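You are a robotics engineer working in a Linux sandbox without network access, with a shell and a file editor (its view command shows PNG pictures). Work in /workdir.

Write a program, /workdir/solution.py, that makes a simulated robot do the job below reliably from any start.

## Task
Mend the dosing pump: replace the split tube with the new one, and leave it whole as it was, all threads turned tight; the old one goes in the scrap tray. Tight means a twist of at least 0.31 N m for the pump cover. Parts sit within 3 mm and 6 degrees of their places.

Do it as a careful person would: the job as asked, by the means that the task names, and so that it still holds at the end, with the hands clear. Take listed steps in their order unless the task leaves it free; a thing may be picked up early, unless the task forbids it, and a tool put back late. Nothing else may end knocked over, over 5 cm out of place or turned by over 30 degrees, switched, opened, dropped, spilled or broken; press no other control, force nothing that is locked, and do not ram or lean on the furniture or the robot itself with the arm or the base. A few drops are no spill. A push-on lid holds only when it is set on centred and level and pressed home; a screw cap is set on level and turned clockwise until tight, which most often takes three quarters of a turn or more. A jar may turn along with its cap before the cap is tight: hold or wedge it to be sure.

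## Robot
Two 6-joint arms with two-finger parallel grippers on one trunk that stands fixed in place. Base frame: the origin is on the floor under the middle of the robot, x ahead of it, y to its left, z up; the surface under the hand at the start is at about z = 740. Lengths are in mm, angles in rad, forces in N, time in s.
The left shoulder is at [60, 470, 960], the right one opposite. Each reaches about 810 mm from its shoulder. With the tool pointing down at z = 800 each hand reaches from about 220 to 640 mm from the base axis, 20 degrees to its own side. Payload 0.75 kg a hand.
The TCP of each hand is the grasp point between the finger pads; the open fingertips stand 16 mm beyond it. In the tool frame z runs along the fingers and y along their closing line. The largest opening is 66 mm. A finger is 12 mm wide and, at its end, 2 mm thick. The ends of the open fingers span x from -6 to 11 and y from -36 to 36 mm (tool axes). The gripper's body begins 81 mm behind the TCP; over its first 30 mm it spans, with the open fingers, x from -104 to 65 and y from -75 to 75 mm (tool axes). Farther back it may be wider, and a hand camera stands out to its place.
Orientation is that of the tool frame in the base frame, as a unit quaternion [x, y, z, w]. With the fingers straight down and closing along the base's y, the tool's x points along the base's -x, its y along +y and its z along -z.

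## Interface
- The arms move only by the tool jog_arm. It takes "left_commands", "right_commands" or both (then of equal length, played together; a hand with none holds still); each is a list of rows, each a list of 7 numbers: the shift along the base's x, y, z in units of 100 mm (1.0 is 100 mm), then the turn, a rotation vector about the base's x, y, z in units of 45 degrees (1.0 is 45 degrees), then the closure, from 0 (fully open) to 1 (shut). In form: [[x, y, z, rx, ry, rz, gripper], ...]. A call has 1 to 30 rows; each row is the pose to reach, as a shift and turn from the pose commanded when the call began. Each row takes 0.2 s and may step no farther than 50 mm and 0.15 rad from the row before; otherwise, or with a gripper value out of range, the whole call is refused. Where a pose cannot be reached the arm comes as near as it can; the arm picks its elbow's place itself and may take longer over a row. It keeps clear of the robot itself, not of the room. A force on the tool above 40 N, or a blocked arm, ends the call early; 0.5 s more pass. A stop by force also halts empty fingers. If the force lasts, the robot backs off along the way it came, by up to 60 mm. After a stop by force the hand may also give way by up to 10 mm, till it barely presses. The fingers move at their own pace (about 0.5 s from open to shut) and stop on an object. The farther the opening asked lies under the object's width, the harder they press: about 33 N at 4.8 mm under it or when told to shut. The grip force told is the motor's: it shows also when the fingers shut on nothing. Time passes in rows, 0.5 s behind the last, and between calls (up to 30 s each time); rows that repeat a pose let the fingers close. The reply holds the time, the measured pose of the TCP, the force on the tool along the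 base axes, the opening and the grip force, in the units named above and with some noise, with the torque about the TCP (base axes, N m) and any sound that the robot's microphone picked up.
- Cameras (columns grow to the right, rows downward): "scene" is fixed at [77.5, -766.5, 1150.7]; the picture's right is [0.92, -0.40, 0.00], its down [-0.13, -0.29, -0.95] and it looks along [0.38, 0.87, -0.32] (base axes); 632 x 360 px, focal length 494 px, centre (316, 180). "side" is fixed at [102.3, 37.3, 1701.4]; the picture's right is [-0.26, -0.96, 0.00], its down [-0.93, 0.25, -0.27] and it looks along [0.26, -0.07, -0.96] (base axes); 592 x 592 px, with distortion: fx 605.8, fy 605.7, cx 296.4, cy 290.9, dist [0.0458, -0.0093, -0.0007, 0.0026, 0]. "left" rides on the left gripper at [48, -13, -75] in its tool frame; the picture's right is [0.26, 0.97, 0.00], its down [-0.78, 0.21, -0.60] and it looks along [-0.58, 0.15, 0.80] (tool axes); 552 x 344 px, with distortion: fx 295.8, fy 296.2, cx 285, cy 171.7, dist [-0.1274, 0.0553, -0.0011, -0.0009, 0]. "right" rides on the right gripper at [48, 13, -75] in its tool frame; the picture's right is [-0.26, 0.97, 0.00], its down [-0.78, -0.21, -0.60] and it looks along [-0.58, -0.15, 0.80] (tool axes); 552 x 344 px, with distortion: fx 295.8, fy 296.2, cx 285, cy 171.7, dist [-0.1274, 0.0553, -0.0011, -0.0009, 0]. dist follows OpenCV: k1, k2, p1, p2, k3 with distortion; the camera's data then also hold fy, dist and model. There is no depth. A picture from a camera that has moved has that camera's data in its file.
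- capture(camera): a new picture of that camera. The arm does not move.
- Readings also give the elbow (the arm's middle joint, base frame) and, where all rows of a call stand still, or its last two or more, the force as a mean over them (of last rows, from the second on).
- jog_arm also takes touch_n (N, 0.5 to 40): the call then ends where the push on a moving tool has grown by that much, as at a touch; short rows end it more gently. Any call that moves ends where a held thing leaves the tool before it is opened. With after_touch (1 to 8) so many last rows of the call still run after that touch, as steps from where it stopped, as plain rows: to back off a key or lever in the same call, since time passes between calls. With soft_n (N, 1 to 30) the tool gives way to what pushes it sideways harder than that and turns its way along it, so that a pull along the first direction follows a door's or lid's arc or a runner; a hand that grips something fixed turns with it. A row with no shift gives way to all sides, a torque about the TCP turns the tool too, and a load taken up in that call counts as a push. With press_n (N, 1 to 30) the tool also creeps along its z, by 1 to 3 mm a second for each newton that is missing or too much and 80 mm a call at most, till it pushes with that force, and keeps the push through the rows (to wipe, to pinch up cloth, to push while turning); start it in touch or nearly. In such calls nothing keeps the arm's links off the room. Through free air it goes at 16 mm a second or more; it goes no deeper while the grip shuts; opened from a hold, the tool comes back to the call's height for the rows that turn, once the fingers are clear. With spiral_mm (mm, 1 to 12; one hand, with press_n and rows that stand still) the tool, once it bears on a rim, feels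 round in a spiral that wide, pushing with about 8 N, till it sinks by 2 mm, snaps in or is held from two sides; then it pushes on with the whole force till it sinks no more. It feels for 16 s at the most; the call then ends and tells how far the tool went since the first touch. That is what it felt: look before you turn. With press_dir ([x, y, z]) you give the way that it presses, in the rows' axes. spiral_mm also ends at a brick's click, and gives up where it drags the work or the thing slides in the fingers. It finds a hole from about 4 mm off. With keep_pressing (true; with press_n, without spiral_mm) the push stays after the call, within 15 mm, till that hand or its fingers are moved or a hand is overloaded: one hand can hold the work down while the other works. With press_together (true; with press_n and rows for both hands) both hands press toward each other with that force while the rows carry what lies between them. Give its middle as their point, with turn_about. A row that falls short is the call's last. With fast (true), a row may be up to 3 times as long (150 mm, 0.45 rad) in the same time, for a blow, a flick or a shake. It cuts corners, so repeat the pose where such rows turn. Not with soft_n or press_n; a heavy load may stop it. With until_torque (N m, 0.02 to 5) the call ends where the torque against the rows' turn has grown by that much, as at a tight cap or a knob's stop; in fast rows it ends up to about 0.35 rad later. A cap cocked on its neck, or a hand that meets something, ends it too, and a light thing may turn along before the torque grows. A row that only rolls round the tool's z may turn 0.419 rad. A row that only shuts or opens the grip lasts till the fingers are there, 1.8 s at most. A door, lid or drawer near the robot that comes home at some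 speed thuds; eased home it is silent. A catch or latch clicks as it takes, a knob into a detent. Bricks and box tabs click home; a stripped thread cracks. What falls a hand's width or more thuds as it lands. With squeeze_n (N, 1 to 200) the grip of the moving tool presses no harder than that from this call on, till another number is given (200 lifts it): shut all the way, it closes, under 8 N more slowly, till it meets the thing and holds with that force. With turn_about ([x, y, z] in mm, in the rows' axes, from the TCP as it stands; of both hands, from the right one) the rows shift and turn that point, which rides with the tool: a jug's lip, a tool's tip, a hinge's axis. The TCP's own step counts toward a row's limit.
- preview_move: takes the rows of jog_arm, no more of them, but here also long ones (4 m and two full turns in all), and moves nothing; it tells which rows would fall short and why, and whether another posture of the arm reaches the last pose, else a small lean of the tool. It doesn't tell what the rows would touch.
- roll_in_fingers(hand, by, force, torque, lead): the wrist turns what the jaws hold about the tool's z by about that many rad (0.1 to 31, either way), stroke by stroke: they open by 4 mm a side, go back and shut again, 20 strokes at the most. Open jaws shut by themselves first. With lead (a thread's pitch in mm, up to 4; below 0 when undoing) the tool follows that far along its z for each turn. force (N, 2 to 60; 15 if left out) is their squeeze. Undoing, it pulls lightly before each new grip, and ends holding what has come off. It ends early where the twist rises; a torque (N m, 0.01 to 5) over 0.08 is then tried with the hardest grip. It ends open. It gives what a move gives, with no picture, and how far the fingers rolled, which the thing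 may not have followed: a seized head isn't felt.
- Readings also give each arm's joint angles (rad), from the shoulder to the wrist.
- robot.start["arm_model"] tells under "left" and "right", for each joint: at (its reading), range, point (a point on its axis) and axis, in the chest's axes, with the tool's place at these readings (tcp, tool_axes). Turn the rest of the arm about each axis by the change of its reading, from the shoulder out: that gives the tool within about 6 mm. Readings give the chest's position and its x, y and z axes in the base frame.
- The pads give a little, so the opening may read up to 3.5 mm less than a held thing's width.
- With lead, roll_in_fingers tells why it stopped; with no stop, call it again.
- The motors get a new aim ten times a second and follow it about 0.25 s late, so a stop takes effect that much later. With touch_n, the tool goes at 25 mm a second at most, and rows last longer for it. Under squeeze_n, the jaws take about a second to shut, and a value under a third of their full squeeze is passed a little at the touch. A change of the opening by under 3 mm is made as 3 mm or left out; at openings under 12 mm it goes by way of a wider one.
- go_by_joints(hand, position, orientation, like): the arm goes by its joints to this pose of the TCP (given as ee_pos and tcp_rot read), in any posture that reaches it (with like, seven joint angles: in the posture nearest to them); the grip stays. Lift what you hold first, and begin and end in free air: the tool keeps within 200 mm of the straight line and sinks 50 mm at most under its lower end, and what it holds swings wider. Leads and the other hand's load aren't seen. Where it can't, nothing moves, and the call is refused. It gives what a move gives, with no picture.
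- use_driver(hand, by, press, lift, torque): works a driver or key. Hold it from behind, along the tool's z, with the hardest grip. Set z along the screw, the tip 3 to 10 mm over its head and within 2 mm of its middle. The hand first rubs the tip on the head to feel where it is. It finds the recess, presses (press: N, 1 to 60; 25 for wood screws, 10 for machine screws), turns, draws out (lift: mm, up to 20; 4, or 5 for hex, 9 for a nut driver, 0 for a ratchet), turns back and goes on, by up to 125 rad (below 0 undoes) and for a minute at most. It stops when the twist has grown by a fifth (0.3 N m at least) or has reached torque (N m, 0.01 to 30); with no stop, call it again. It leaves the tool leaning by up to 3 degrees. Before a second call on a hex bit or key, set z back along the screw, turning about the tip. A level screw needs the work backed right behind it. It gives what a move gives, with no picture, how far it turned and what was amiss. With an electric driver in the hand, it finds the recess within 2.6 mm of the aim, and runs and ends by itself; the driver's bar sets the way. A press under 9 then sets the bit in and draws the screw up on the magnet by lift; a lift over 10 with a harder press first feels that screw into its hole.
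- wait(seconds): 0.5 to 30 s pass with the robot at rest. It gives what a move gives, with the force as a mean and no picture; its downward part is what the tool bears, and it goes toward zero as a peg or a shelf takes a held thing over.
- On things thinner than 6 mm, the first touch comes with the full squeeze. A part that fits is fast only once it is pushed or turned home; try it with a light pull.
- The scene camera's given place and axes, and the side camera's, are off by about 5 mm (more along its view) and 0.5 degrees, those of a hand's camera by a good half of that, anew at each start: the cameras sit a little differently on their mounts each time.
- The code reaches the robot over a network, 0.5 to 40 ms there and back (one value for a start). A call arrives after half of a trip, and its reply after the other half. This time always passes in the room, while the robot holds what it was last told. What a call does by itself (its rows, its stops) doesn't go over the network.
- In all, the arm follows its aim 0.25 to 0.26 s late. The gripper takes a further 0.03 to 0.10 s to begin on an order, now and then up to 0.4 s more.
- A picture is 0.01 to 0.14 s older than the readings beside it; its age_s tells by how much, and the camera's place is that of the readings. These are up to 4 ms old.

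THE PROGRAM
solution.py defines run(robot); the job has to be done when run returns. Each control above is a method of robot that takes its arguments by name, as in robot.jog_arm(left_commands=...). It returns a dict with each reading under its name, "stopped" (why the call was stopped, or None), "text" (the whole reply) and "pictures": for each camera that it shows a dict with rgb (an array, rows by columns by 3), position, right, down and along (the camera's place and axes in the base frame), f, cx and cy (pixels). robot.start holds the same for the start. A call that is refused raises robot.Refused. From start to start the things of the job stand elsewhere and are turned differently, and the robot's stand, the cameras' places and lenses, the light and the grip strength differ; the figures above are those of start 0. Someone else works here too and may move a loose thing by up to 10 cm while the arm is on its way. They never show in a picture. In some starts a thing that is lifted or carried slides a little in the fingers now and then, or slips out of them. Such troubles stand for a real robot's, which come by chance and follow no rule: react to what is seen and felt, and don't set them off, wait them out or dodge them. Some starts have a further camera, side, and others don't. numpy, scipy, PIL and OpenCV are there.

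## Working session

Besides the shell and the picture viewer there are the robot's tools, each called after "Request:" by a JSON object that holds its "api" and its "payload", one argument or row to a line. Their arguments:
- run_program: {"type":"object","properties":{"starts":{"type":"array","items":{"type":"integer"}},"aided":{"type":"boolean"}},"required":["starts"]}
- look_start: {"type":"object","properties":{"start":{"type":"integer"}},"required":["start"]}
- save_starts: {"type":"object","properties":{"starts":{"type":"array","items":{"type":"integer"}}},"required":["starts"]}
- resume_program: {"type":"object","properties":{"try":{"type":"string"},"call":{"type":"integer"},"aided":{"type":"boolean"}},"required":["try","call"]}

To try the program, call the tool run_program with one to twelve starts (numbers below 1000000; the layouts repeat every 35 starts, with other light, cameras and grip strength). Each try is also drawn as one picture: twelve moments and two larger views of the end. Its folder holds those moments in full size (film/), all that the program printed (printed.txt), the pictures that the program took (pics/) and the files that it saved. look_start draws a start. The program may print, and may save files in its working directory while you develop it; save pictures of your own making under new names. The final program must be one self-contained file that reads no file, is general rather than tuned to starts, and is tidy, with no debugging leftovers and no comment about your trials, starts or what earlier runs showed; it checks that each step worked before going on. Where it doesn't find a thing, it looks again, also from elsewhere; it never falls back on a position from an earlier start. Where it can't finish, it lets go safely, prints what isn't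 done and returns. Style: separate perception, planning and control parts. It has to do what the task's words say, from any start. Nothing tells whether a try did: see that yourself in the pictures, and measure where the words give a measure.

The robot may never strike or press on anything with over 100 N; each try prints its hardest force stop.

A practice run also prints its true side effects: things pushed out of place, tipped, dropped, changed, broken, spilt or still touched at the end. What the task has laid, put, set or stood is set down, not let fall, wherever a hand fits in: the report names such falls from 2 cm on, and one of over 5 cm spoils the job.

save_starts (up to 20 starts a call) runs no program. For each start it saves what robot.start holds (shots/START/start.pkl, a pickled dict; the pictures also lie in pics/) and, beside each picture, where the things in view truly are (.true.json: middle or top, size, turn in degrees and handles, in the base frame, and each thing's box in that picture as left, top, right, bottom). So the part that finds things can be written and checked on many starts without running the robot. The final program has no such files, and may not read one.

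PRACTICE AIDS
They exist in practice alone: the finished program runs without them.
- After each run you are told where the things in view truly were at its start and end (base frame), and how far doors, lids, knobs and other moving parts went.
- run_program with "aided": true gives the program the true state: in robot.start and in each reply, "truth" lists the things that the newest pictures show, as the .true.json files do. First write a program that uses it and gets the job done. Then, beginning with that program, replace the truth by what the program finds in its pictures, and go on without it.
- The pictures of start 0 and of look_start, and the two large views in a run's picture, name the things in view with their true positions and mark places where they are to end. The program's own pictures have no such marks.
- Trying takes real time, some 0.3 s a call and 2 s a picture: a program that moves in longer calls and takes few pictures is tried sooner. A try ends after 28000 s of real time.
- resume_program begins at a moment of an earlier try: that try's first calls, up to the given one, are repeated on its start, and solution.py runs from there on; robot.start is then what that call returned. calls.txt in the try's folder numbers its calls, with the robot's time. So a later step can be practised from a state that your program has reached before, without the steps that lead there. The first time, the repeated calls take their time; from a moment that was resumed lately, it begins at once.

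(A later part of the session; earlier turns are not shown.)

Request:
{"api": "run_program", "payload": {
  "starts": [212,213,214,215,216,217,218,219,220,221,222,223]
}}

```text
start 212: the program ran to its end; ended at 558 s after 390 calls; force stops 0; side effects: none; picture: runs/072_start212/film.png
truly, at the start (base frame, mm): dosing pump middle [437.0, 28.0, 789.0], turned -74.0 degrees; new tube middle [453.0, 175.0, 760.0], turned -102.0 degrees; pump rotor middle [452.0, 32.0, 825.0], turned -74.0 degrees; pump cover middle [452.0, 32.0, 849.0], turned -74.0 degrees; split tube middle [425.0, 25.0, 822.0], turned -74.0 degrees; scrap tray top [428.0, -126.0, 749.0], turned -91.0 degrees; scrap tray middle [428.0, -126.0, 760.0], turned -91.0 degrees; service tray middle [441.0, 22.0, 748.0], turned -91.0 degrees
truly, at the end (base frame, mm): dosing pump middle [439.0, 27.0, 789.0], turned -75.0 degrees; new tube middle [429.0, 25.0, 822.0], turned -75.0 degrees; pump rotor middle [454.0, 31.0, 825.0], turned -76.0 degrees; pump cover middle [454.0, 31.0, 850.0], turned -70.0 degrees; split tube middle [429.0, -129.0, 764.0], turned -91.0 degrees; scrap tray top [430.0, -127.0, 749.0], turned -91.0 degrees; blue coupling middle [411.0, -441.0, 748.0], turned 0.0 degrees; red coupling middle [368.0, -551.0, 748.0], turned 0.0 degrees; red coupling middle [497.0, -431.0, 748.0], turned 0.0 degrees; black plug middle [325.0, -583.0, 748.0], turned 180.0 degrees; scrap tray middle [430.0, -127.0, 760.0], turned -91.0 degrees; detergent pack middle [614.0, -454.0, 822.0], turned -90.0 degrees; blue coupling middle [454.0, -601.0, 748.0], turned 0.0 degrees; rinse aid pack middle [614.0, -555.0, 822.0], turned -90.0 degrees; blue hose middle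 [412.0, -675.0, 744.0]
Done: find the parts.
Done: take the cover off.
Done: take the rotor out.
Done: put the split tube in the scrap tray.
Done: fit the new tube.
Setback: the rotor slipped out of the fingers.
Done: fit the rotor.
Done: screw the cover on tight.

start 213: the program ran to its end; ended at 498 s after 343 calls; force stops 0; side effects: none; picture: runs/072_start213/film.png
truly, at the start (base frame, mm): dosing pump middle [413.0, 15.0, 789.0], turned -96.0 degrees; new tube middle [371.0, 143.0, 760.0], turned -88.0 degrees; pump rotor middle [428.0, 14.0, 825.0], turned -96.0 degrees; pump cover middle [428.0, 14.0, 849.0], turned -96.0 degrees; split tube middle [401.0, 17.0, 822.0], turned -96.0 degrees; scrap tray top [438.0, -163.0, 749.0], turned -88.0 degrees; scrap tray middle [438.0, -163.0, 760.0], turned -88.0 degrees; service tray middle [443.0, -15.0, 748.0], turned -88.0 degrees; blue coupling middle [411.0, -441.0, 748.0], turned 0.0 degrees; red coupling middle [497.0, -431.0, 748.0], turned 0.0 degrees; pump leaflet middle [757.0, -63.0, 873.0], turned -83.0 degrees
truly, at the end (base frame, mm): dosing pump middle [415.0, 13.0, 789.0], turned -96.0 degrees; new tube middle [405.0, 14.0, 822.0], turned -95.0 degrees; pump rotor middle [430.0, 12.0, 825.0], turned -97.0 degrees; pump cover middle [430.0, 12.0, 850.0], turned -96.0 degrees; split tube middle [435.0, -169.0, 764.0], turned -88.0 degrees; scrap tray top [439.0, -165.0, 749.0], turned -88.0 degrees; blue coupling middle [411.0, -441.0, 748.0], turned 0.0 degrees; red coupling middle [497.0, -431.0, 748.0], turned 0.0 degrees; red coupling middle [368.0, -551.0, 748.0], turned 0.0 degrees; scrap tray middle [439.0, -165.0, 760.0], turned -88.0 degrees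; black plug middle [325.0, -583.0, 748.0], turned 180.0 degrees; detergent pack middle [614.0, -454.0, 822.0], turned -90.0 degrees; blue coupling middle [454.0, -601.0, 748.0], turned 0.0 degrees; rinse aid pack middle [614.0, -555.0, 822.0], turned -90.0 degrees; blue hose middle [412.0, -675.0, 744.0]
Done: find the parts.
Done: take the cover off.
Done: take the rotor out.
Done: put the split tube in the scrap tray.
Done: fit the new tube.
Done: fit the rotor.
Done: screw the cover on tight.

start 214: the program ran to its end; ended at 483 s after 325 calls; force stops 0; side effects: none; picture: runs/072_start214/film.png
truly, at the start (base frame, mm): dosing pump middle [456.0, 82.0, 789.0], turned -91.0 degrees; new tube middle [407.0, 224.0, 760.0], turned -93.0 degrees; pump rotor middle [471.0, 81.0, 825.0], turned -91.0 degrees; pump cover middle [471.0, 81.0, 849.0], turned -91.0 degrees; split tube middle [444.0, 82.0, 822.0], turned -91.0 degrees; scrap tray top [446.0, -86.0, 749.0], turned -93.0 degrees; service tray middle [465.0, 61.0, 748.0], turned -93.0 degrees; scrap tray middle [446.0, -86.0, 760.0], turned -93.0 degrees
truly, at the end (base frame, mm): dosing pump middle [457.0, 80.0, 789.0], turned -91.0 degrees; new tube middle [447.0, 80.0, 822.0], turned -90.0 degrees; pump rotor middle [472.0, 80.0, 825.0], turned -88.0 degrees; pump cover middle [472.0, 80.0, 850.0], turned -89.0 degrees; split tube middle [447.0, -87.0, 764.0], turned -93.0 degrees; scrap tray top [447.0, -87.0, 749.0], turned -93.0 degrees; blue coupling middle [411.0, -391.0, 748.0], turned 0.0 degrees; red coupling middle [368.0, -501.0, 748.0], turned 0.0 degrees; black plug middle [325.0, -533.0, 748.0], turned -180.0 degrees; red coupling middle [497.0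, -381.0, 748.0], turned 0.0 degrees; blue coupling middle [454.0, -551.0, 748.0], turned 0.0 degrees; detergent pack middle [615.0, -404.0, 822.0], turned -90.0 degrees; scrap tray middle [447.0, -87.0, 760.0], turned -93.0 degrees; rinse aid pack middle [615.0, -505.0, 822.0], turned -90.0 degrees; blue hose middle [412.0, -625.0, 744.0]; red hose middle [497.0, -615.0, 744.0]
Done: find the parts.
Done: take the cover off.
Done: take the rotor out.
Done: put the split tube in the scrap tray.
Done: fit the new tube.
Done: fit the rotor.
Done: screw the cover on tight.

start 215: the program ran to its end; ended at 474 s after 325 calls; force stops 0; side effects: none; picture: runs/072_start215/film.png
truly, at the start (base frame, mm): dosing pump middle [358.0, 94.0, 789.0], turned -82.0 degrees; new tube middle [350.0, 243.0, 760.0], turned -95.0 degrees; pump rotor middle [373.0, 96.0, 825.0], turned -82.0 degrees; pump cover middle [373.0, 96.0, 849.0], turned -82.0 degrees; split tube middle [346.0, 92.0, 822.0], turned -82.0 degrees; scrap tray top [382.0, -69.0, 749.0], turned -95.0 degrees; scrap tray middle [382.0, -69.0, 760.0], turned -95.0 degrees; service tray middle [404.0, 78.0, 748.0], turned -95.0 degrees; blue coupling middle [361.0, -341.0, 748.0], turned 0.0 degrees; red coupling middle [447.0, -331.0, 748.0], turned 0.0 degrees; pump leaflet middle [717.0, 116.0, 873.0], turned -85.0 degrees; detergent pack middle [564.0, -355.0, 822.0], turned -90.0 degrees
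truly, at the end (base frame, mm): dosing pump middle [360.0, 92.0, 789.0], turned -82.0 degrees; new tube middle [349.0, 90.0, 822.0], turned -81.0 degrees; pump rotor middle [374.0, 94.0, 825.0], turned -83.0 degrees; pump cover middle [375.0, 94.0, 850.0], turned -95.0 degrees; split tube middle [381.0, -67.0, 764.0], turned -94.0 degrees; scrap tray top [383.0, -71.0, 749.0], turned -95.0 degrees; blue coupling middle [361.0, -341.0, 748.0], turned 0.0 degrees; red coupling middle [318.0, -451.0, 748.0], turned 0.0 degrees; black plug middle [275.0, -483.0, 748.0], turned 180.0 degrees; red coupling middle [447.0, -331.0, 748.0], turned 0.0 degrees; detergent pack middle [564.0, -355.0, 822.0], turned -90.0 degrees; blue coupling middle [404.0, -501.0, 748.0], turned 0.0 degrees; rinse aid pack middle [564.0, -456.0, 822.0], turned -90.0 degrees; blue hose middle [362.0, -575.0, 744.0]; red hose middle [447.0, -565.0, 744.0]; service tray middle [405.0, 76.0, 748.0], turned -95.0 degrees
Done: find the parts.
Done: take the cover off.
Done: take the rotor out.
Done: put the split tube in the scrap tray.
Done: fit the new tube.
Done: fit the rotor.
Done: screw the cover on tight.

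start 216: the program ran to its end; ended at 462 s after 319 calls; force stops 0; side effects: none; picture: runs/072_start216/film.png
truly, at the start (base frame, mm): dosing pump middle [411.0, -16.0, 789.0], turned -107.0 degrees; new tube middle [399.0, 119.0, 760.0], turned -93.0 degrees; pump rotor middle [425.0, -20.0, 825.0], turned -107.0 degrees; pump cover middle [425.0, -20.0, 849.0], turned -107.0 degrees; split tube middle [399.0, -12.0, 822.0], turned -107.0 degrees; scrap tray top [438.0, -192.0, 749.0], turned -93.0 degrees; scrap tray middle [438.0, -192.0, 760.0], turned -93.0 degrees; service tray middle [456.0, -45.0, 748.0], turned -93.0 degrees; blue coupling middle [411.0, -441.0, 748.0], turned 0.0 degrees
truly, at the end (base frame, mm): dosing pump middle [411.0, -15.0, 789.0], turned -107.0 degrees; new tube middle [401.0, -12.0, 822.0], turned -107.0 degrees; pump rotor middle [425.0, -20.0, 825.0], turned -108.0 degrees; pump cover middle [426.0, -19.0, 850.0], turned -108.0 degrees; split tube middle [436.0, -192.0, 764.0], turned -94.0 degrees; scrap tray top [438.0, -191.0, 749.0], turned -93.0 degrees; blue coupling middle [411.0, -441.0, 748.0], turned 0.0 degrees; scrap tray middle [438.0, -191.0, 760.0], turned -93.0 degrees; red coupling middle [497.0, -431.0, 748.0], turned 0.0 degrees; red coupling middle [368.0, -551.0, 748.0], turned 0.0 degrees; black plug middle [325.0, -583.0, 748.0], turned 180.0 degrees; detergent pack middle [614.0, -454.0, 822.0], turned -90.0 degrees; blue coupling middle [454.0, -601.0, 748.0], turned 0.0 degrees; rinse aid pack middle [614.0, -555.0, 822.0], turned -90.0 degrees; service tray middle [457.0, -44.0, 748.0], turned -93.0 degrees
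Done: find the parts.
Done: take the cover off.
Done: take the rotor out.
Done: put the split tube in the scrap tray.
Done: fit the new tube.
Done: fit the rotor.
Done: screw the cover on tight.

start 217: the program ran to its end; ended at 482 s after 332 calls; force stops 0; side effects: none; picture: runs/072_start217/film.png
truly, at the start (base frame, mm): dosing pump middle [373.0, 54.0, 789.0], turned -99.0 degrees; new tube middle [480.0, 198.0, 760.0], turned -107.0 degrees; pump rotor middle [388.0, 51.0, 825.0], turned -99.0 degrees; pump cover middle [388.0, 51.0, 849.0], turned -99.0 degrees; split tube middle [361.0, 55.0, 822.0], turned -99.0 degrees; scrap tray top [393.0, -107.0, 749.0], turned -93.0 degrees; scrap tray middle [393.0, -107.0, 760.0], turned -93.0 degrees; service tray middle [410.0, 41.0, 748.0], turned -93.0 degrees; blue coupling middle [361.0, -341.0, 748.0], turned 0.0 degrees; red coupling middle [447.0, -331.0, 748.0], turned 0.0 degrees; pump leaflet middle [721.0, 48.0, 873.0], turned -95.0 degrees; detergent pack middle [564.0, -355.0, 822.0], turned -90.0 degrees
truly, at the end (base frame, mm): dosing pump middle [374.0, 52.0, 789.0], turned -99.0 degrees; new tube middle [364.0, 54.0, 822.0], turned -98.0 degrees; pump rotor middle [389.0, 50.0, 825.0], turned -98.0 degrees; pump cover middle [389.0, 50.0, 850.0], turned -98.0 degrees; split tube middle [393.0, -111.0, 764.0], turned -93.0 degrees; scrap tray top [394.0, -108.0, 749.0], turned -93.0 degrees; blue coupling middle [361.0, -341.0, 748.0], turned 0.0 degrees; red coupling middle [318.0, -451.0, 748.0], turned 0.0 degrees; black plug middle [275.0, -483.0, 748.0], turned 180.0 degrees; red coupling middle [447.0, -331.0, 748.0], turned 0.0 degrees;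 blue coupling middle [404.0, -501.0, 748.0], turned 0.0 degrees; detergent pack middle [564.0, -355.0, 822.0], turned -90.0 degrees; rinse aid pack middle [564.0, -456.0, 822.0], turned -90.0 degrees; blue hose middle [362.0, -575.0, 744.0]; scrap tray middle [394.0, -108.0, 760.0], turned -93.0 degrees; red hose middle [447.0, -565.0, 744.0]
Done: find the parts.
Done: take the cover off.
Done: take the rotor out.
Done: put the split tube in the scrap tray.
Done: fit the new tube.
Done: fit the rotor.
Done: screw the cover on tight.

start 218: the program ran to its end; ended at 475 s after 320 calls; force stops 0; side effects: none; picture: runs/072_start218/film.png
truly, at the start (base frame, mm): dosing pump middle [453.0, 47.0, 789.0], turned -85.0 degrees; new tube middle [346.0, 170.0, 760.0], turned -90.0 degrees; pump rotor middle [468.0, 48.0, 825.0], turned -85.0 degrees; pump cover middle [468.0, 48.0, 849.0], turned -85.0 degrees; split tube middle [440.0, 46.0, 822.0], turned -85.0 degrees; scrap tray top [403.0, -138.0, 749.0], turned -90.0 degrees; scrap tray middle [403.0, -138.0, 760.0], turned -90.0 degrees; service tray middle [413.0, 10.0, 748.0], turned -90.0 degrees; blue coupling middle [361.0, -391.0, 748.0], turned 0.0 degrees; red coupling middle [447.0, -381.0, 748.0], turned 0.0 degrees; detergent pack middle [564.0, -404.0, 822.0], turned -90.0 degrees
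truly, at the end (base frame, mm): dosing pump middle [453.0, 46.0, 789.0], turned -85.0 degrees; new tube middle [443.0, 45.0, 822.0], turned -85.0 degrees; pump rotor middle [468.0, 47.0, 825.0], turned -86.0 degrees; pump cover middle [468.0, 47.0, 850.0], turned -83.0 degrees; split tube middle [408.0, -142.0, 764.0], turned -91.0 degrees; scrap tray top [404.0, -139.0, 749.0], turned -90.0 degrees; blue coupling middle [361.0, -391.0, 748.0], turned 0.0 degrees; red coupling middle [318.0, -501.0, 748.0], turned 0.0 degrees; red coupling middle [447.0, -381.0, 748.0], turned 0.0 degrees; black plug middle [275.0, -533.0, 748.0], turned 180.0 degrees; detergent pack middle [564.0, -404.0, 822.0], turned -90.0 degrees; blue coupling middle [404.0, -551.0, 748.0], turned 0.0 degrees; scrap tray middle [404.0, -139.0, 760.0], turned -90.0 degrees; rinse aid pack middle [564.0, -505.0, 822.0], turned -90.0 degrees; blue hose middle [362.0, -625.0, 744.0]; red hose middle [447.0, -615.0, 744.0]
Done: find the parts.
Done: take the cover off.
Done: take the rotor out.
Done: put the split tube in the scrap tray.
Done: fit the new tube.
Done: fit the rotor.
Done: screw the cover on tight.

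start 219: the program ran to its end; ended at 484 s after 342 calls; force stops 0; side effects: none; picture: runs/072_start219/film.png
truly, at the start (base frame, mm): dosing pump middle [409.0, 59.0, 789.0], turned -87.0 degrees; new tube middle [377.0, 191.0, 760.0], turned -88.0 degrees; pump rotor middle [424.0, 60.0, 825.0], turned -87.0 degrees; pump cover middle [424.0, 60.0, 849.0], turned -87.0 degrees; split tube middle [397.0, 59.0, 822.0], turned -87.0 degrees; scrap tray top [448.0, -115.0, 749.0], turned -88.0 degrees; scrap tray middle [448.0, -115.0, 760.0], turned -88.0 degrees; service tray middle [451.0, 34.0, 748.0], turned -88.0 degrees; blue coupling middle [411.0, -341.0, 748.0], turned 0.0 degrees; red coupling middle [497.0, -331.0, 748.0], turned 0.0 degrees; detergent pack middle [614.0, -355.0, 822.0], turned -90.0 degrees; red coupling middle [368.0, -451.0, 748.0], turned 0.0 degrees
truly, at the end (base frame, mm): dosing pump middle [410.0, 58.0, 789.0], turned -87.0 degrees; new tube middle [400.0, 57.0, 822.0], turned -86.0 degrees; pump rotor middle [425.0, 59.0, 825.0], turned -86.0 degrees; pump cover middle [425.0, 59.0, 850.0], turned -84.0 degrees; split tube middle [447.0, -116.0, 764.0], turned -88.0 degrees; scrap tray top [449.0, -116.0, 749.0], turned -87.0 degrees; blue coupling middle [411.0, -341.0, 748.0], turned 0.0 degrees; red coupling middle [368.0, -451.0, 748.0], turned 0.0 degrees; black plug middle [325.0, -483.0, 748.0], turned 180.0 degrees; red coupling middle [497.0, -331.0, 748.0], turned 0.0 degrees; blue coupling middle [454.0, -501.0, 748.0], turned 0.0 degrees; detergent pack middle [614.0, -355.0, 822.0], turned -90.0 degrees; blue hose middle [412.0, -575.0, 744.0]; rinse aid pack middle [614.0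, -456.0, 822.0], turned -90.0 degrees; scrap tray middle [449.0, -116.0, 760.0], turned -87.0 degrees; red hose middle [497.0, -565.0, 744.0]
Done: find the parts.
Done: take the cover off.
Done: take the rotor out.
Done: put the split tube in the scrap tray.
Done: fit the new tube.
Done: fit the rotor.
Done: screw the cover on tight.

start 220: the program ran to its end; ended at 528 s after 381 calls; force stops 0; side effects: none; picture: runs/072_start220/film.png
truly, at the start (base frame, mm): dosing pump middle [429.0, 49.0, 789.0], turned -90.0 degrees; new tube middle [347.0, 204.0, 760.0], turned -89.0 degrees; pump rotor middle [444.0, 49.0, 825.0], turned -90.0 degrees; pump cover middle [444.0, 49.0, 849.0], turned -90.0 degrees; split tube middle [416.0, 50.0, 822.0], turned -90.0 degrees; scrap tray top [411.0, -103.0, 749.0], turned -89.0 degrees; scrap tray middle [411.0, -103.0, 760.0], turned -89.0 degrees; service tray middle [417.0, 46.0, 748.0], turned -89.0 degrees; blue coupling middle [361.0, -391.0, 748.0], turned 0.0 degrees; red coupling middle [447.0, -381.0, 748.0], turned 0.0 degrees; pump leaflet middle [715.0, 43.0, 873.0], turned -81.0 degrees; detergent pack middle [564.0, -404.0, 822.0], turned -90.0 degrees
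truly, at the end (base frame, mm): dosing pump middle [430.0, 48.0, 789.0], turned -90.0 degrees; new tube middle [419.0, 48.0, 822.0], turned -90.0 degrees; pump rotor middle [445.0, 48.0, 825.0], turned -89.0 degrees; pump cover middle [445.0, 48.0, 850.0], turned -84.0 degrees; split tube middle [413.0, -107.0, 764.0], turned -88.0 degrees; scrap tray top [412.0, -103.0, 749.0], turned -89.0 degrees; blue coupling middle [361.0, -391.0, 748.0], turned 0.0 degrees; red coupling middle [447.0, -381.0, 748.0], turned 0.0 degrees; red coupling middle [318.0, -501.0, 748.0], turned 0.0 degrees; detergent pack middle [564.0, -404.0, 822.0], turned -90.0 degrees; black plug middle [275.0, -533.0, 748.0], turned 180.0 degrees; blue coupling middle [404.0, -551.0, 748.0], turned 0.0 degrees; rinse aid pack middle [564.0, -505.0, 822.0], turned -90.0 degrees; scrap tray middle [412.0, -103.0, 760.0], turned -89.0 degrees; blue hose middle [362.0, -625.0, 744.0]; red hose middle [447.0, -615.0, 744.0]
Done: find the parts.
Done: take the cover off.
Done: take the rotor out.
Done: put the split tube in the scrap tray.
Done: fit the new tube.
Done: fit the rotor.
Done: screw the cover on tight.

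start 221: the program ran to its end; ended at 545 s after 371 calls; force stops 0; side effects: none; picture: runs/072_start221/film.png
truly, at the start (base frame, mm): dosing pump middle [351.0, 2.0, 789.0], turned -86.0 degrees; new tube middle [324.0, 123.0, 760.0], turned -88.0 degrees; pump rotor middle [366.0, 4.0, 825.0], turned -86.0 degrees; pump cover middle [366.0, 4.0, 849.0], turned -86.0 degrees; split tube middle [339.0, 2.0, 822.0], turned -86.0 degrees; scrap tray top [391.0, -183.0, 749.0], turned -88.0 degrees; scrap tray middle [391.0, -183.0, 760.0], turned -88.0 degrees; service tray middle [396.0, -35.0, 748.0], turned -88.0 degrees; blue coupling middle [361.0, -391.0, 748.0], turned 0.0 degrees; red coupling middle [447.0, -381.0, 748.0], turned 0.0 degrees; detergent pack middle [564.0, -404.0, 822.0], turned -90.0 degrees; red coupling middle [318.0, -501.0, 748.0], turned 0.0 degrees; pump leaflet middle [716.0, 111.0, 873.0], turned -103.0 degrees; rinse aid pack middle [564.0, -505.0, 822.0], turned -90.0 degrees; blue coupling middle [404.0, -551.0, 748.0], turned 0.0 degrees
truly, at the end (base frame, mm): dosing pump middle [353.0, 1.0, 789.0], turned -85.0 degrees; new tube middle [343.0, 1.0, 822.0], turned -86.0 degrees; pump rotor middle [368.0, 3.0, 825.0], turned -85.0 degrees; pump cover middle [368.0, 3.0, 850.0], turned -94.0 degrees; split tube middle [391.0, -189.0, 764.0], turned -89.0 degrees; scrap tray top [392.0, -185.0, 749.0], turned -88.0 degrees; blue coupling middle [361.0, -391.0, 748.0], turned 0.0 degrees; red coupling middle [447.0, -381.0, 748.0], turned 0.0 degrees; red coupling middle [318.0, -501.0, 748.0], turned 0.0 degrees; scrap tray middle [392.0, -185.0, 760.0], turned -88.0 degrees; detergent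 pack middle [564.0, -404.0, 822.0], turned -90.0 degrees; black plug middle [275.0, -533.0, 748.0], turned 180.0 degrees; blue coupling middle [404.0, -551.0, 748.0], turned 0.0 degrees; rinse aid pack middle [564.0, -505.0, 822.0], turned -90.0 degrees; blue hose middle [362.0, -625.0, 744.0]; red hose middle [447.0, -615.0, 744.0]
Done: find the parts.
Done: take the cover off.
Done: take the rotor out.
Done: put the split tube in the scrap tray.
Done: fit the new tube.
Done: fit the rotor.
Done: screw the cover on tight.

start 222: the program ran to its end; ended at 496 s after 343 calls; force stops 0; side effects: none; picture: runs/072_start222/film.png
truly, at the start (base frame, mm): dosing pump middle [424.0, -17.0, 789.0], turned -104.0 degrees; new tube middle [399.0, 127.0, 760.0], turned -94.0 degrees; pump rotor middle [438.0, -21.0, 825.0], turned -104.0 degrees; pump cover middle [438.0, -21.0, 849.0], turned -104.0 degrees; split tube middle [412.0, -14.0, 822.0], turned -104.0 degrees; scrap tray top [432.0, -184.0, 749.0], turned -94.0 degrees; service tray middle [454.0, -37.0, 748.0], turned -94.0 degrees; scrap tray middle [432.0, -184.0, 760.0], turned -94.0 degrees; pump leaflet middle [735.0, 44.0, 873.0], turned -92.0 degrees; blue coupling middle [411.0, -441.0, 748.0], turned 0.0 degrees
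truly, at the end (base frame, mm): dosing pump middle [427.0, -20.0, 789.0], turned -107.0 degrees; new tube middle [416.0, -17.0, 822.0], turned -108.0 degrees; pump rotor middle [441.0, -24.0, 825.0], turned -106.0 degrees; pump cover middle [441.0, -24.0, 850.0], turned -110.0 degrees; split tube middle [432.0, -184.0, 764.0], turned -95.0 degrees; scrap tray top [433.0, -183.0, 749.0], turned -94.0 degrees; blue coupling middle [411.0, -441.0, 748.0], turned 0.0 degrees; scrap tray middle [433.0, -183.0, 760.0], turned -94.0 degrees; red coupling middle [368.0, -551.0, 748.0], turned 0.0 degrees; red coupling middle [497.0, -431.0, 748.0], turned 0.0 degrees; black plug middle [325.0, -583.0, 748.0], turned -180.0 degrees; detergent pack middle [615.0, -454.0, 822.0], turned -90.0 degrees; blue coupling middle [454.0, -601.0, 748.0], turned 0.0 degrees; rinse aid pack middle [615.0, -555.0, 822.0], turned -90.0 degrees
Done: find the parts.
Done: take the cover off.
Done: take the rotor out.
Done: put the split tube in the scrap tray.
Done: fit the new tube.
Done: fit the rotor.
Done: screw the cover on tight.

start 223: the program ran to its end; ended at 498 s after 345 calls; force stops 0; side effects: none; picture: runs/072_start223/film.png
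truly, at the start (base frame, mm): dosing pump middle [390.0, 31.0, 789.0], turned -101.0 degrees; new tube middle [467.0, 174.0, 760.0], turned -96.0 degrees; pump rotor middle [405.0, 28.0, 825.0], turned -101.0 degrees; pump cover middle [405.0, 28.0, 849.0], turned -101.0 degrees; split tube middle [378.0, 33.0, 822.0], turned -101.0 degrees; scrap tray top [392.0, -137.0, 749.0], turned -90.0 degrees; scrap tray middle [392.0, -137.0, 760.0], turned -90.0 degrees; service tray middle [403.0, 10.0, 748.0], turned -90.0 degrees; blue coupling middle [361.0, -391.0, 748.0], turned 0.0 degrees; red coupling middle [447.0, -381.0, 748.0], turned 0.0 degrees; detergent pack middle [564.0, -404.0, 822.0], turned -90.0 degrees; pump leaflet middle [726.0, 60.0, 873.0], turned -76.0 degrees
truly, at the end (base frame, mm): dosing pump middle [391.0, 30.0, 789.0], turned -101.0 degrees; new tube middle [381.0, 32.0, 822.0], turned -101.0 degrees; pump rotor middle [406.0, 27.0, 825.0], turned -101.0 degrees; pump cover middle [406.0, 27.0, 850.0], turned -102.0 degrees; split tube middle [393.0, -138.0, 764.0], turned -90.0 degrees; scrap tray top [393.0, -138.0, 749.0], turned -90.0 degrees; blue coupling middle [361.0, -391.0, 748.0], turned 0.0 degrees; red coupling middle [447.0, -381.0, 748.0], turned 0.0 degrees; red coupling middle [318.0, -501.0, 748.0], turned 0.0 degrees; black plug middle [275.0, -533.0, 748.0], turned 180.0 degrees; detergent pack middle [564.0, -404.0, 822.0], turned -90.0 degrees; blue coupling middle [404.0, -551.0, 748.0], turned 0.0 degrees; scrap tray middle [393.0, -138.0, 760.0], turned -90.0 degrees; rinse aid pack middle [564.0, -505.0, 822.0], turned -90.0 degrees; blue hose middle [362.0, -625.0, 744.0]; red hose middle [447.0, -615.0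, 744.0]
Done: find the parts.
Done: take the cover off.
Done: take the rotor out.
Done: put the split tube in the scrap tray.
Done: fit the new tube.
Done: fit the rotor.
Done: screw the cover on tight.
```

```bash
cd /workdir && cmp solution.py final_v6.py && echo same && wc -l solution.py && ls runs | tail -15 && ls runs/072_start212 && grep -n "open(\|imwrite\|truth\|pickle" solution.py | head
```

```text
same
1728 solution.py
067_start211
069_start211
071_start199
072_start212
072_start213
072_start214
072_start215
072_start216
072_start217
072_start218
072_start219
072_start220
072_start221
072_start222
072_start223
calls.txt
film
film.png
pics
printed.txt
solution.py
1193:    def open(self, width=FULL_OPENING):
1253:            arm.open()
1363:        arm.open(part.opening)
1402:        arm.open(arm.load.opening)
1513:            self.arm.open()
1676:            arm.open(min(max(arm.opening, 34), FULL_OPENING))
```

View /workdir/runs/072_start212/film.png

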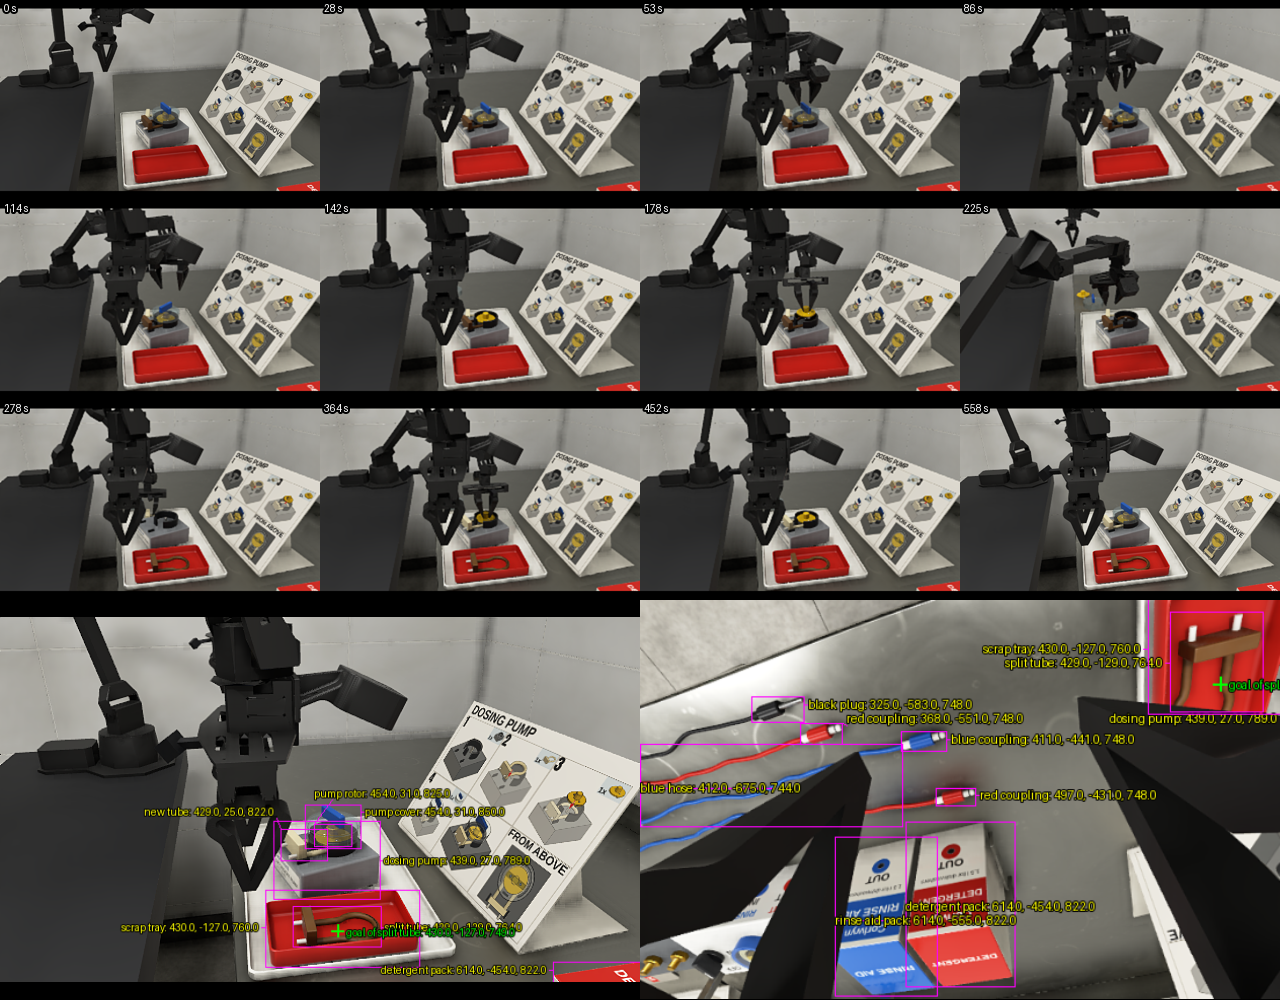

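```bash
cd /workdir && cat runs/072_start212/printed.txt && sed -n 1,420p solution.py
```

```text
Done: find the parts.
Done: take the cover off.
Done: take the rotor out.
Done: put the split tube in the scrap tray.
Done: fit the new tube.
Setback: the rotor slipped out of the fingers.
Done: fit the rotor.
Done: screw the cover on tight.
"""Mend the dosing pump: replace its split tube with the new one.

The cover is unscrewed and set aside with the rotor, the split tube goes into
the scrap tray, and new tube, rotor and cover go back into the pump.

The parts are found in the hand cameras' pictures by their colours and outlines.
The arms are soft, so every close move is corrected by a new picture.

Lengths are in mm and angles in rad; a pose is a 4 x 4 matrix in the base frame.
"""
from collections import namedtuple
from itertools import groupby, product

import cv2
import numpy as np
from scipy.ndimage import binary_propagation, maximum_filter
from scipy.spatial import ConvexHull
from scipy.spatial.transform import Rotation


class Setback(Exception):
    """A step did not work out."""


class Slip(Setback):
    """A part left the fingers at about a pose."""

    def __init__(self, part, last_pose):
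        super().__init__(f"the {part.name} slipped out of the fingers")
        self.part, self.last_pose = part, last_pose


# =============================================================================
# Geometry
# =============================================================================

TOOL_DOWN = np.diag([-1.0, 1.0, -1.0])


def pose(position=(0, 0, 0), rotation=None):
    m = np.eye(4)
    m[:3, 3] = position
    if rotation is not None:
        m[:3, :3] = rotation
    return m


def turn(vector):
    return Rotation.from_rotvec(vector).as_matrix()


def rotvec(m):
    return Rotation.from_matrix(m[:3, :3]).as_rotvec()


def upright(position, yaw=0.0):
    return pose(position, turn((0, 0, yaw)))


def lifted(height, yaw=0.0):
    return upright((0, 0, height), yaw)


def moved(m, shift):
    return pose(m[:3, 3] + shift, m[:3, :3])


def at_height(m, height):
    return moved(m, (0, 0, height - m[2, 3]))


def pivoted(m, vector, centre):
    """The pose m turned by a rotation vector about a point."""
    rotation = turn(vector)
    return pose(centre - rotation @ centre, rotation) @ m


def inverse(m):
    return pose(-m[:3, :3].T @ m[:3, 3], m[:3, :3].T)


def rigid(m):
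    """The pose without the rounding errors that build up in long products."""
    return pose(m[:3, 3], turn(rotvec(m)))


def apply(m, points):
    return np.asarray(points) @ m[:3, :3].T + m[:3, 3]


def length(v):
    return np.linalg.norm(v, axis=-1)


def unit(v):
    return np.asarray(v, float) / length(v)[..., None]


def wrap(angle):
    return (angle + np.pi) % (2 * np.pi) - np.pi


def lean_and_yaw(m):
    """Splits a rotation into a turn about the vertical and a lean that follows it."""
    axis = np.cross((0, 0, 1), m[:3, 2])
    lean = axis / max(length(axis), 1e-9) * np.arctan2(length(axis), m[2, 2])
    level = turn(-lean) @ m[:3, :3]
    return lean, np.arctan2(level[1, 0], level[0, 0])


def tilt_of(m):
    return length(lean_and_yaw(m)[0])


def yaw_of(m):
    return lean_and_yaw(m)[1]


def facing(m, like):
    """The pose m or its half turn, whichever points more like another pose."""
    return m if m[:3, 0] @ like[:3, 0] > 0 else m @ lifted(0, np.pi)


def aim(position, yaw=0.0, lean=(0, 0, 0)):
    """A pose of the tool with the fingers pointing down."""
    return pose(position, turn(lean) @ turn((0, 0, yaw)) @ TOOL_DOWN)


def box(x, y, z, rounding=0.0):
    signs = np.array(list(product((-1, 1), repeat=3)))
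    bevel = unit(list(product((0, 1), repeat=3))[1:]) - 1
    corners = np.array(list(product(x, y, z)), float)
    return np.unique((corners[:, None] + rounding * signs[:, None] * bevel).reshape(-1, 3), axis=0)


def prism(radius, z, sides, centre=(0, 0)):
    angles = (np.arange(sides) + 0.5) * 2 * np.pi / sides
    return np.array([(centre[0] + radius * np.cos(a), centre[1] + radius * np.sin(a), h)
                     for h in z for a in angles])


def hose(path, radius):
    """The straight pieces of a round hose along a level path."""
    steps = unit(np.diff(path, axis=0))
    side = unit(np.cross(np.vstack([steps[:1], steps[:-1] + steps[1:], steps[-1:]]), (0, 0, 1)))
    angles = np.linspace(0, 2 * np.pi, 12, endpoint=False)[:, None]
    rings = [point + radius * (np.cos(angles) * s + np.sin(angles) * (0, 0, 1))
             for point, s in zip(path, side)]
    return [np.vstack(pair) for pair in zip(rings, rings[1:])]


def curved_wall(radii, z, degrees, pieces):
    angles = np.radians(np.linspace(*degrees, pieces + 1))
    return [np.array([(r * np.cos(a), r * np.sin(a), h) for a in pair for r in radii for h in z])
            for pair in zip(angles, angles[1:])]


class Shape:
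    """A body made of convex solids, each given as (material, corner points).

    A glossy face mirrors its surroundings when the cosine of the view on it is below gloss; it then counts as unseen.
    """

    def __init__(self, solids, gloss=0.0):
        self.gloss = gloss
        self.materials = np.array([material for material, _ in solids])
        self.points = np.vstack([points for _, points in solids])
        self.centres = np.array([points.mean(0) for _, points in solids])
        self.radii = [length(points - points.mean(0)).max() for _, points in solids]
        self.faces, edges = [], []
        for index, (_, points) in enumerate(solids):
            hull = ConvexHull(points)
            self.faces.append(np.unique(hull.equations.round(5), axis=0))
            normal = hull.equations[:, :3]
            for face, corner in product(range(len(normal)), range(3)):
                other = hull.neighbors[face, corner]
                if other > face and normal[face] @ normal[other] < 0.99999:
                    ends = points[np.delete(hull.simplices[face], corner)]
                    edges.append((ends, normal[[face, other]], index))
        self.edge_ends, self.edge_normals, self.edge_solid = map(np.array, zip(*edges))

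    def cast(self, origin, rays):
        """How far along each ray the body is met, and in which material."""
        depth, material = np.full(len(rays), np.inf), np.zeros(len(rays), int)
        squares = (rays * rays).sum(1)
        for faces, centre, radius, stuff in zip(self.faces, self.centres - origin, self.radii, self.materials):
            near = np.flatnonzero((rays @ centre) ** 2 >= (centre @ centre - radius ** 2) * squares)
            if len(near):
                slope = rays[near] @ faces[:, :3].T
                reach = -(faces[:, :3] @ origin + faces[:, 3]) / np.where(np.abs(slope) < 1e-12, 1e-12, slope)
                entry = np.arange(len(near)), np.where(slope < 0, reach, -np.inf).argmax(1)
                enter = reach[entry].clip(0)
                hit = (enter < np.where(slope >= 0, reach, np.inf).min(1)) & (enter < depth[near])
                hit &= slope[entry] ** 2 >= self.gloss ** 2 * squares[near]
                depth[near[hit]], material[near[hit]] = enter[hit], stuff
        return depth, material

    def clearance(self, points):
        """About how near the nearest of the points comes to the body."""
        return min((points @ faces[:, :3].T + faces[:, 3]).max(1).min() for faces in self.faces)


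# =============================================================================
# The parts and the hand
# =============================================================================
# The pump's frame lies on top of its body, in the middle of the ring; the tube's
# block points along -y. A part that sits in its place has this same frame.

TABLE_Z, TRAY_Z, PUMP_Z = 740.0, 745.0, 807.0
PITCH, THREAD_TURN = 4.0, 2 * np.pi
THREAD_START = 4.0      # height of the cover when it lies loose on its thread
FULL_OPENING = 66.0

WHITE, GREY, BLACK, FINGER, BROWN, CREAM, YELLOW, BLUE, STEEL, RED = range(10)
COLOURS = np.array([(0.92, 0.92, 0.92), (0.56, 0.575, 0.61), (0.21, 0.215, 0.225), (0.11, 0.11, 0.11),
                    (0.5, 0.37, 0.26), (0.91, 0.885, 0.77), (0.82, 0.7, 0.27), (0.18, 0.33, 0.63),
                    (0.65, 0.68, 0.7), (0.83, 0.23, 0.2)])


class Part:
    """A thing of the job.

    foot: height of its underside in its own frame.
    twofold: whether it looks the same after a half turn.
    radius: how much room it takes on the table.
    blur: how far its edges may seem to lie off its outline (px).
    proof: the share of its outline that has to be found in a picture.
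    handle, grips: where the fingers take it, and the hand's yaws there (degrees; at 0 they close along y).
    width, opening: its thickness there, and how far the fingers open for it.
    """

    def __init__(self, name, solids, foot=0.0, twofold=False, radius=0.0, gloss=0.0, blur=0.6, proof=0.45,
                 handle=(0, 0, 0), grips=(0, 180), width=0.0, opening=FULL_OPENING):
        self.name, self.shape, self.foot, self.twofold = name, Shape(solids, gloss), foot, twofold
        self.radius, self.blur, self.proof = radius, blur, proof
        self.handle, self.grips, self.width, self.opening = np.array(handle, float), np.radians(grips), width, opening
        low, high = self.shape.points.min(0), self.shape.points.max(0)
        self.middle, self.size = (low + high) / 2, high - low
        self.bulk = np.vstack([self.shape.points, prism(radius, (foot,), 16)])

    def clamped(self, held):
        """Its pose in the tool's frame once the pads have centred it and lie flat on it."""
        face = max((held[:3, :3] @ turn((0, 0, yaw))[:, 1] for yaw in self.grips), key=lambda normal: normal[1])
        handle = apply(held, self.handle)
        return moved(pivoted(held, np.cross(face, (0, 1, 0)), handle), (0, -handle[1], 0))


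def pump_solids():
    ring = curved_wall((37, 43.1), (0, 25.7), (-40.5, 220.5), 20)
    divider = box((-9.7, 9.7), (-42, -36.4), (0, 25.7))
    guides = [box(x, (-82, -60.5), (0, 8)) for x in ((31.5, 35.8), (-35.8, -31.5))]
    return ([(GREY, box((-65, 65), (-87.5, 57.5), (-60, 0), 4.3)),
             (STEEL, box((-3.4, 3.4), (-3.4, 3.4), (18.5, 19)))]
            + [(BLACK, solid) for solid in ring + [divider] + guides])


def tube_solids(material):
    loop = [(29.7 * np.cos(a), 29.7 * np.sin(a)) for a in np.radians(np.linspace(-38.1, 218.1, 19))]
    path = np.array([(x, y, 5.4) for x, y in [(21, -64.5), (21, -26)] + loop + [(-21, -26), (-21, -64.5)]])
    block = box((-30, 30), (-79, -64.5), (0, 32.2), 2)
    return [(material, solid) for solid in [block] + hose(path, 5)]


def rotor_solids():
    pins = [(STEEL, prism(2.5, (18, 18.3), 12, (x, 0))) for x in (-18, 18)]
    return [(YELLOW, prism(31.8, (14.5, 18), 40)), (YELLOW, prism(10.7, (18, 36), 10))] + pins


def scrap_tray_solids():
    sides = [box(x, (-105, 105), (0, 30)) for x in ((-57.5, -54.5), (54.5, 57.5))]
    ends = [box((-57.5, 57.5), y, (0, 30)) for y in ((-105, -102), (102, 105))]
    return [(RED, solid) for solid in [box((-57.5, 57.5), (-105, 105), (0, 4))] + sides + ends]


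PUMP = Part("pump", pump_solids(), foot=TRAY_Z - PUMP_Z)
SCRAP_TRAY = Part("scrap tray", scrap_tray_solids(), twofold=True)
# The detergent pack stands tall beside the work and is known by its red top.
PACK = Part("pack", [(RED, box((-46, 46), (-59.5, 59.5), (-1, 0))), (WHITE, box((-54, 54), (-67, 67), (-165, -8)))],
            foot=-160, twofold=True, radius=110, proof=0.78)
OLD_TUBE = Part("split tube", tube_solids(BROWN), handle=(0, -71.75, 26), width=14, opening=34)
NEW_TUBE = Part("new tube", tube_solids(CREAM), handle=(0, -71.75, 26), width=14, opening=34)
# The rotor's knob has ten flats; the fingers take two of them.
ROTOR = Part("rotor", rotor_solids(), twofold=True, radius=32, proof=0.58,
             handle=(0, 0, 37), grips=(-18, 18, 162, 198), width=20, opening=38)
# The cover is clear, so only its blue wing is modelled. Seen edge-on, the wing's sides mostly mirror the light.
WING = [(BLUE, box((-30, 30), (-5.6, 5.6), (43.5, 66), 2.4))]
MATT_WING = Shape(WING)
COVER = Part("cover", WING, foot=19, twofold=True, radius=48, gloss=0.14, blur=2.5, proof=0.68,
             handle=(0, 0, 63), width=11, opening=40)

# One finger in the tool's frame, measured from its pad.
BLADE = np.array([(-0.85, 0.06, 16.1), (9.1, 0.06, 16.1), (-0.85, 1.92, 16.1), (9.1, 1.92, 16.1),
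                  (-21.05, 5.63, -40), (20.25, 13.6, -40), (-21.05, 25, -40), (20.25, 26.45, -40)])
KNUCKLE = np.array([(x, y, z) for y in (9, 25) for x, z in
                    ((14, -30), (21, -37), (28, -45), (30, -52), (27, -60), (20, -72), (-10, -72), (-10, -36))]
                   + [(-25, 6, -42), (-25, 8, -72), (8, 5.5, -40)])
BLADES = {side: Shape([(FINGER, BLADE * (1, side, 1))]) for side in (1, -1)}
KNUCKLES = {side: Shape([(FINGER, KNUCKLE * (1, side, 1))]) for side in (1, -1)}
GRIPPER_BODY = np.array(list(product(np.linspace(-104, 65, 12), np.linspace(-75, 75, 11), (-81, -111))))


def placed_fingers(shapes, tool, opening):
    return [(shape, tool @ pose((0, side * opening / 2, 0))) for side, shape in shapes.items()]


def hand_points(opening):
    """Points on the fingers and on the gripper's body, in the tool's frame."""
    finger = np.vstack([np.linspace(BLADE[:4], BLADE[4:], 6).reshape(-1, 3), KNUCKLE]) + (0, opening / 2, 0)
    return np.vstack([finger, finger * (1, -1, 1), GRIPPER_BODY])


# =============================================================================
# Perception
# =============================================================================

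def tints(shades):
    return shades[..., 1:] / (shades[..., :1] + 0.15)


# A shade is: brightness, yellow against blue, red against green.
OPPONENT = np.array([(1 / 3, 1 / 3, 1 / 3), (0.5, 0.5, -1), (1, -1, 0)])
SHADES = COLOURS @ OPPONENT.T
TINTS = tints(SHADES)

# How an outline is fitted: how far edges are sought in each round (px), and
# how far the pose is expected to be off (x, y, z and the turns about them).
Search = namedtuple("Search", "reaches spread")
WIDE = Search((22, 15, 10, 7, 5, 3, 2.5), (30, 30, 30, 0.05, 0.05, 0.15))
ASKEW = Search(WIDE.reaches, (30, 30, 30, 0.2, 0.2, 0.15))
NEAR = Search((10, 7, 5, 3, 2.5), (3, 3, 3, 0.006, 0.006, 0.03))
STEADY = Search(NEAR.reaches, (3, 3, 0.5, 0.003, 0.003, 0.02))
NUDGED = Search(WIDE.reaches, (10, 10, 0.5, 0.003, 0.003, 0.08))
CENTRED = Search(WIDE.reaches, (1, 1, 0.3, 0.003, 0.003, 0.2))
LEVEL = Search(WIDE.reaches, (30, 30, 10, 0.005, 0.005, 0.15))
HUNG = Search((14, 10, 7, 4, 3), (1, 1, 1, 0.03, 0.05, 0.1))
HELD = Search((26, 18, 12, 8, 5, 3, 2.5), (8, 0.7, 8, 0.01, 0.12, 0.02))
HELD_FAST = Search(HELD.reaches, (8, 0.7, 8, 0.005, 0.005, 0.02))

# The grid on which the table is searched.
CELL = 3.0
TABLE_GRID = np.stack(np.meshgrid(np.arange(150, 720, CELL), np.arange(-570, 570, CELL)), -1)
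YAWS = np.radians(np.arange(0, 360, 9))
TIPS = [0.55 * np.array([np.cos(yaw), np.sin(yaw), 0]) for yaw in YAWS[::4]]    # leans of a disc on its rim

Outline = namedtuple("Outline", "points normals inner outer")
Fit = namedtuple("Fit", "pose edges share colour")


class Picture:
    """A picture freed of its colour cast, with its camera and the fingers in it."""

    def __init__(self, data, camera=None, fingers=()):
        self.camera, self.fingers = camera, list(fingers)
        self.focal = np.array([data["f"], data.get("fy", data["f"])])
        self.centre = np.array([data["cx"], data["cy"]])
        self.distortion = np.array(data.get("dist", np.zeros(5)), float)
        rgb = np.asarray(data["rgb"], np.float32)
        self.size = np.array(rgb.shape[1::-1])
        smooth = cv2.GaussianBlur(rgb, (0, 0), 1.2)[::2, ::2].reshape(-1, 3)
        low, high = smooth.min(1), smooth.max(1)
        greys = smooth[(low > 45) & (high < 248) & (low > 0.68 * high)]
        cast = np.ones(3)
        if len(greys) > 100:
            greys = greys[greys.mean(1) >= np.median(greys.mean(1))]
            cast = np.median(greys / greys.mean(1, keepdims=True), axis=0)
        white = np.percentile(smooth.mean(1), 93) + 1
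        self.shades = (np.minimum(rgb / cast, 255 / cast.max()) / white @ OPPONENT.T).astype(np.float32)
        self.uncovered = np.ones(rgb.shape[:2], np.float32)
        for shape, m in self.fingers:
            self.cover(shape, m)

    def cover(self, shape, m):
        """Marks the pixels that a convex body hides."""
        corners = self.pixels(flat(apply(m, shape.points))).clip(-3000, 3000).astype(np.int32)
        cv2.fillConvexPoly(self.uncovered, cv2.convexHull(corners), 0)

    def pixels(self, xy):
        """Where points of the plane at depth 1 appear."""
        x, y = xy[..., 0], xy[..., 1]
        k1, k2, p1, p2, k3 = self.distortion
        r2 = np.minimum(x * x + y * y, 2.5)
        radial = 1 + r2 * (k1 + r2 * (k2 + r2 * k3))
        bent = np.stack([x * radial + 2 * p1 * x * y + p2 * (r2 + 2 * x * x),
                         y * radial + 2 * p2 * x * y + p1 * (r2 + 2 * y * y)], -1)
        return bent * self.focal + self.centre

    def contains(self, xy):
        pixels = self.pixels(xy)
        return ((pixels > 4) & (pixels < self.size - 5)).all(-1)

    def sample(self, image, xy):
        pixels = self.pixels(xy).astype(np.float32)
        return cv2.remap(image, pixels[..., 0], pixels[..., 1], cv2.INTER_LINEAR,
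                         borderMode=cv2.BORDER_REPLICATE)

    def read(self, image, points):
        """An image's values at a grid of points in the base frame; 0 where they are hidden."""
        xy = flat(apply(inverse(self.camera), points))
        return self.sample(np.float32(image * self.uncovered), xy) * self.contains(xy)

    def shows(self, part, m):
        """Whether most of a part would be in view."""
        lattice = part.middle + part.size * np.array(list(product(np.linspace(-0.5, 0.5, 5), repeat=3)))
        return self.read(1, apply(m, lattice)[None]).mean() > 0.7


def likeness(shades, material):
    """How much shades look like a material, from 0 to 1. A strong colour is known mainly by its hue."""
    strength, seen = length(TINTS[material]), tints(shades)
    seen = seen / np.maximum(length(seen) / np.maximum(strength, 0.7), 1)[..., None]
    light = (shades[..., 0] - SHADES[material, 0]) / (0.1 + 0.2 * SHADES[material, 0]) / (1 + 2 * strength ** 2)
    tint = length(seen - TINTS[material]) / (0.035 + 0.25 * strength)
    return np.exp(-0.5 * (light ** 2 + tint ** 2))


def flat(points):
    """Points in the camera's frame, projected on the plane at depth 1."""
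    return points[..., :2] / np.maximum(points[..., 2:], 1e-3)
```

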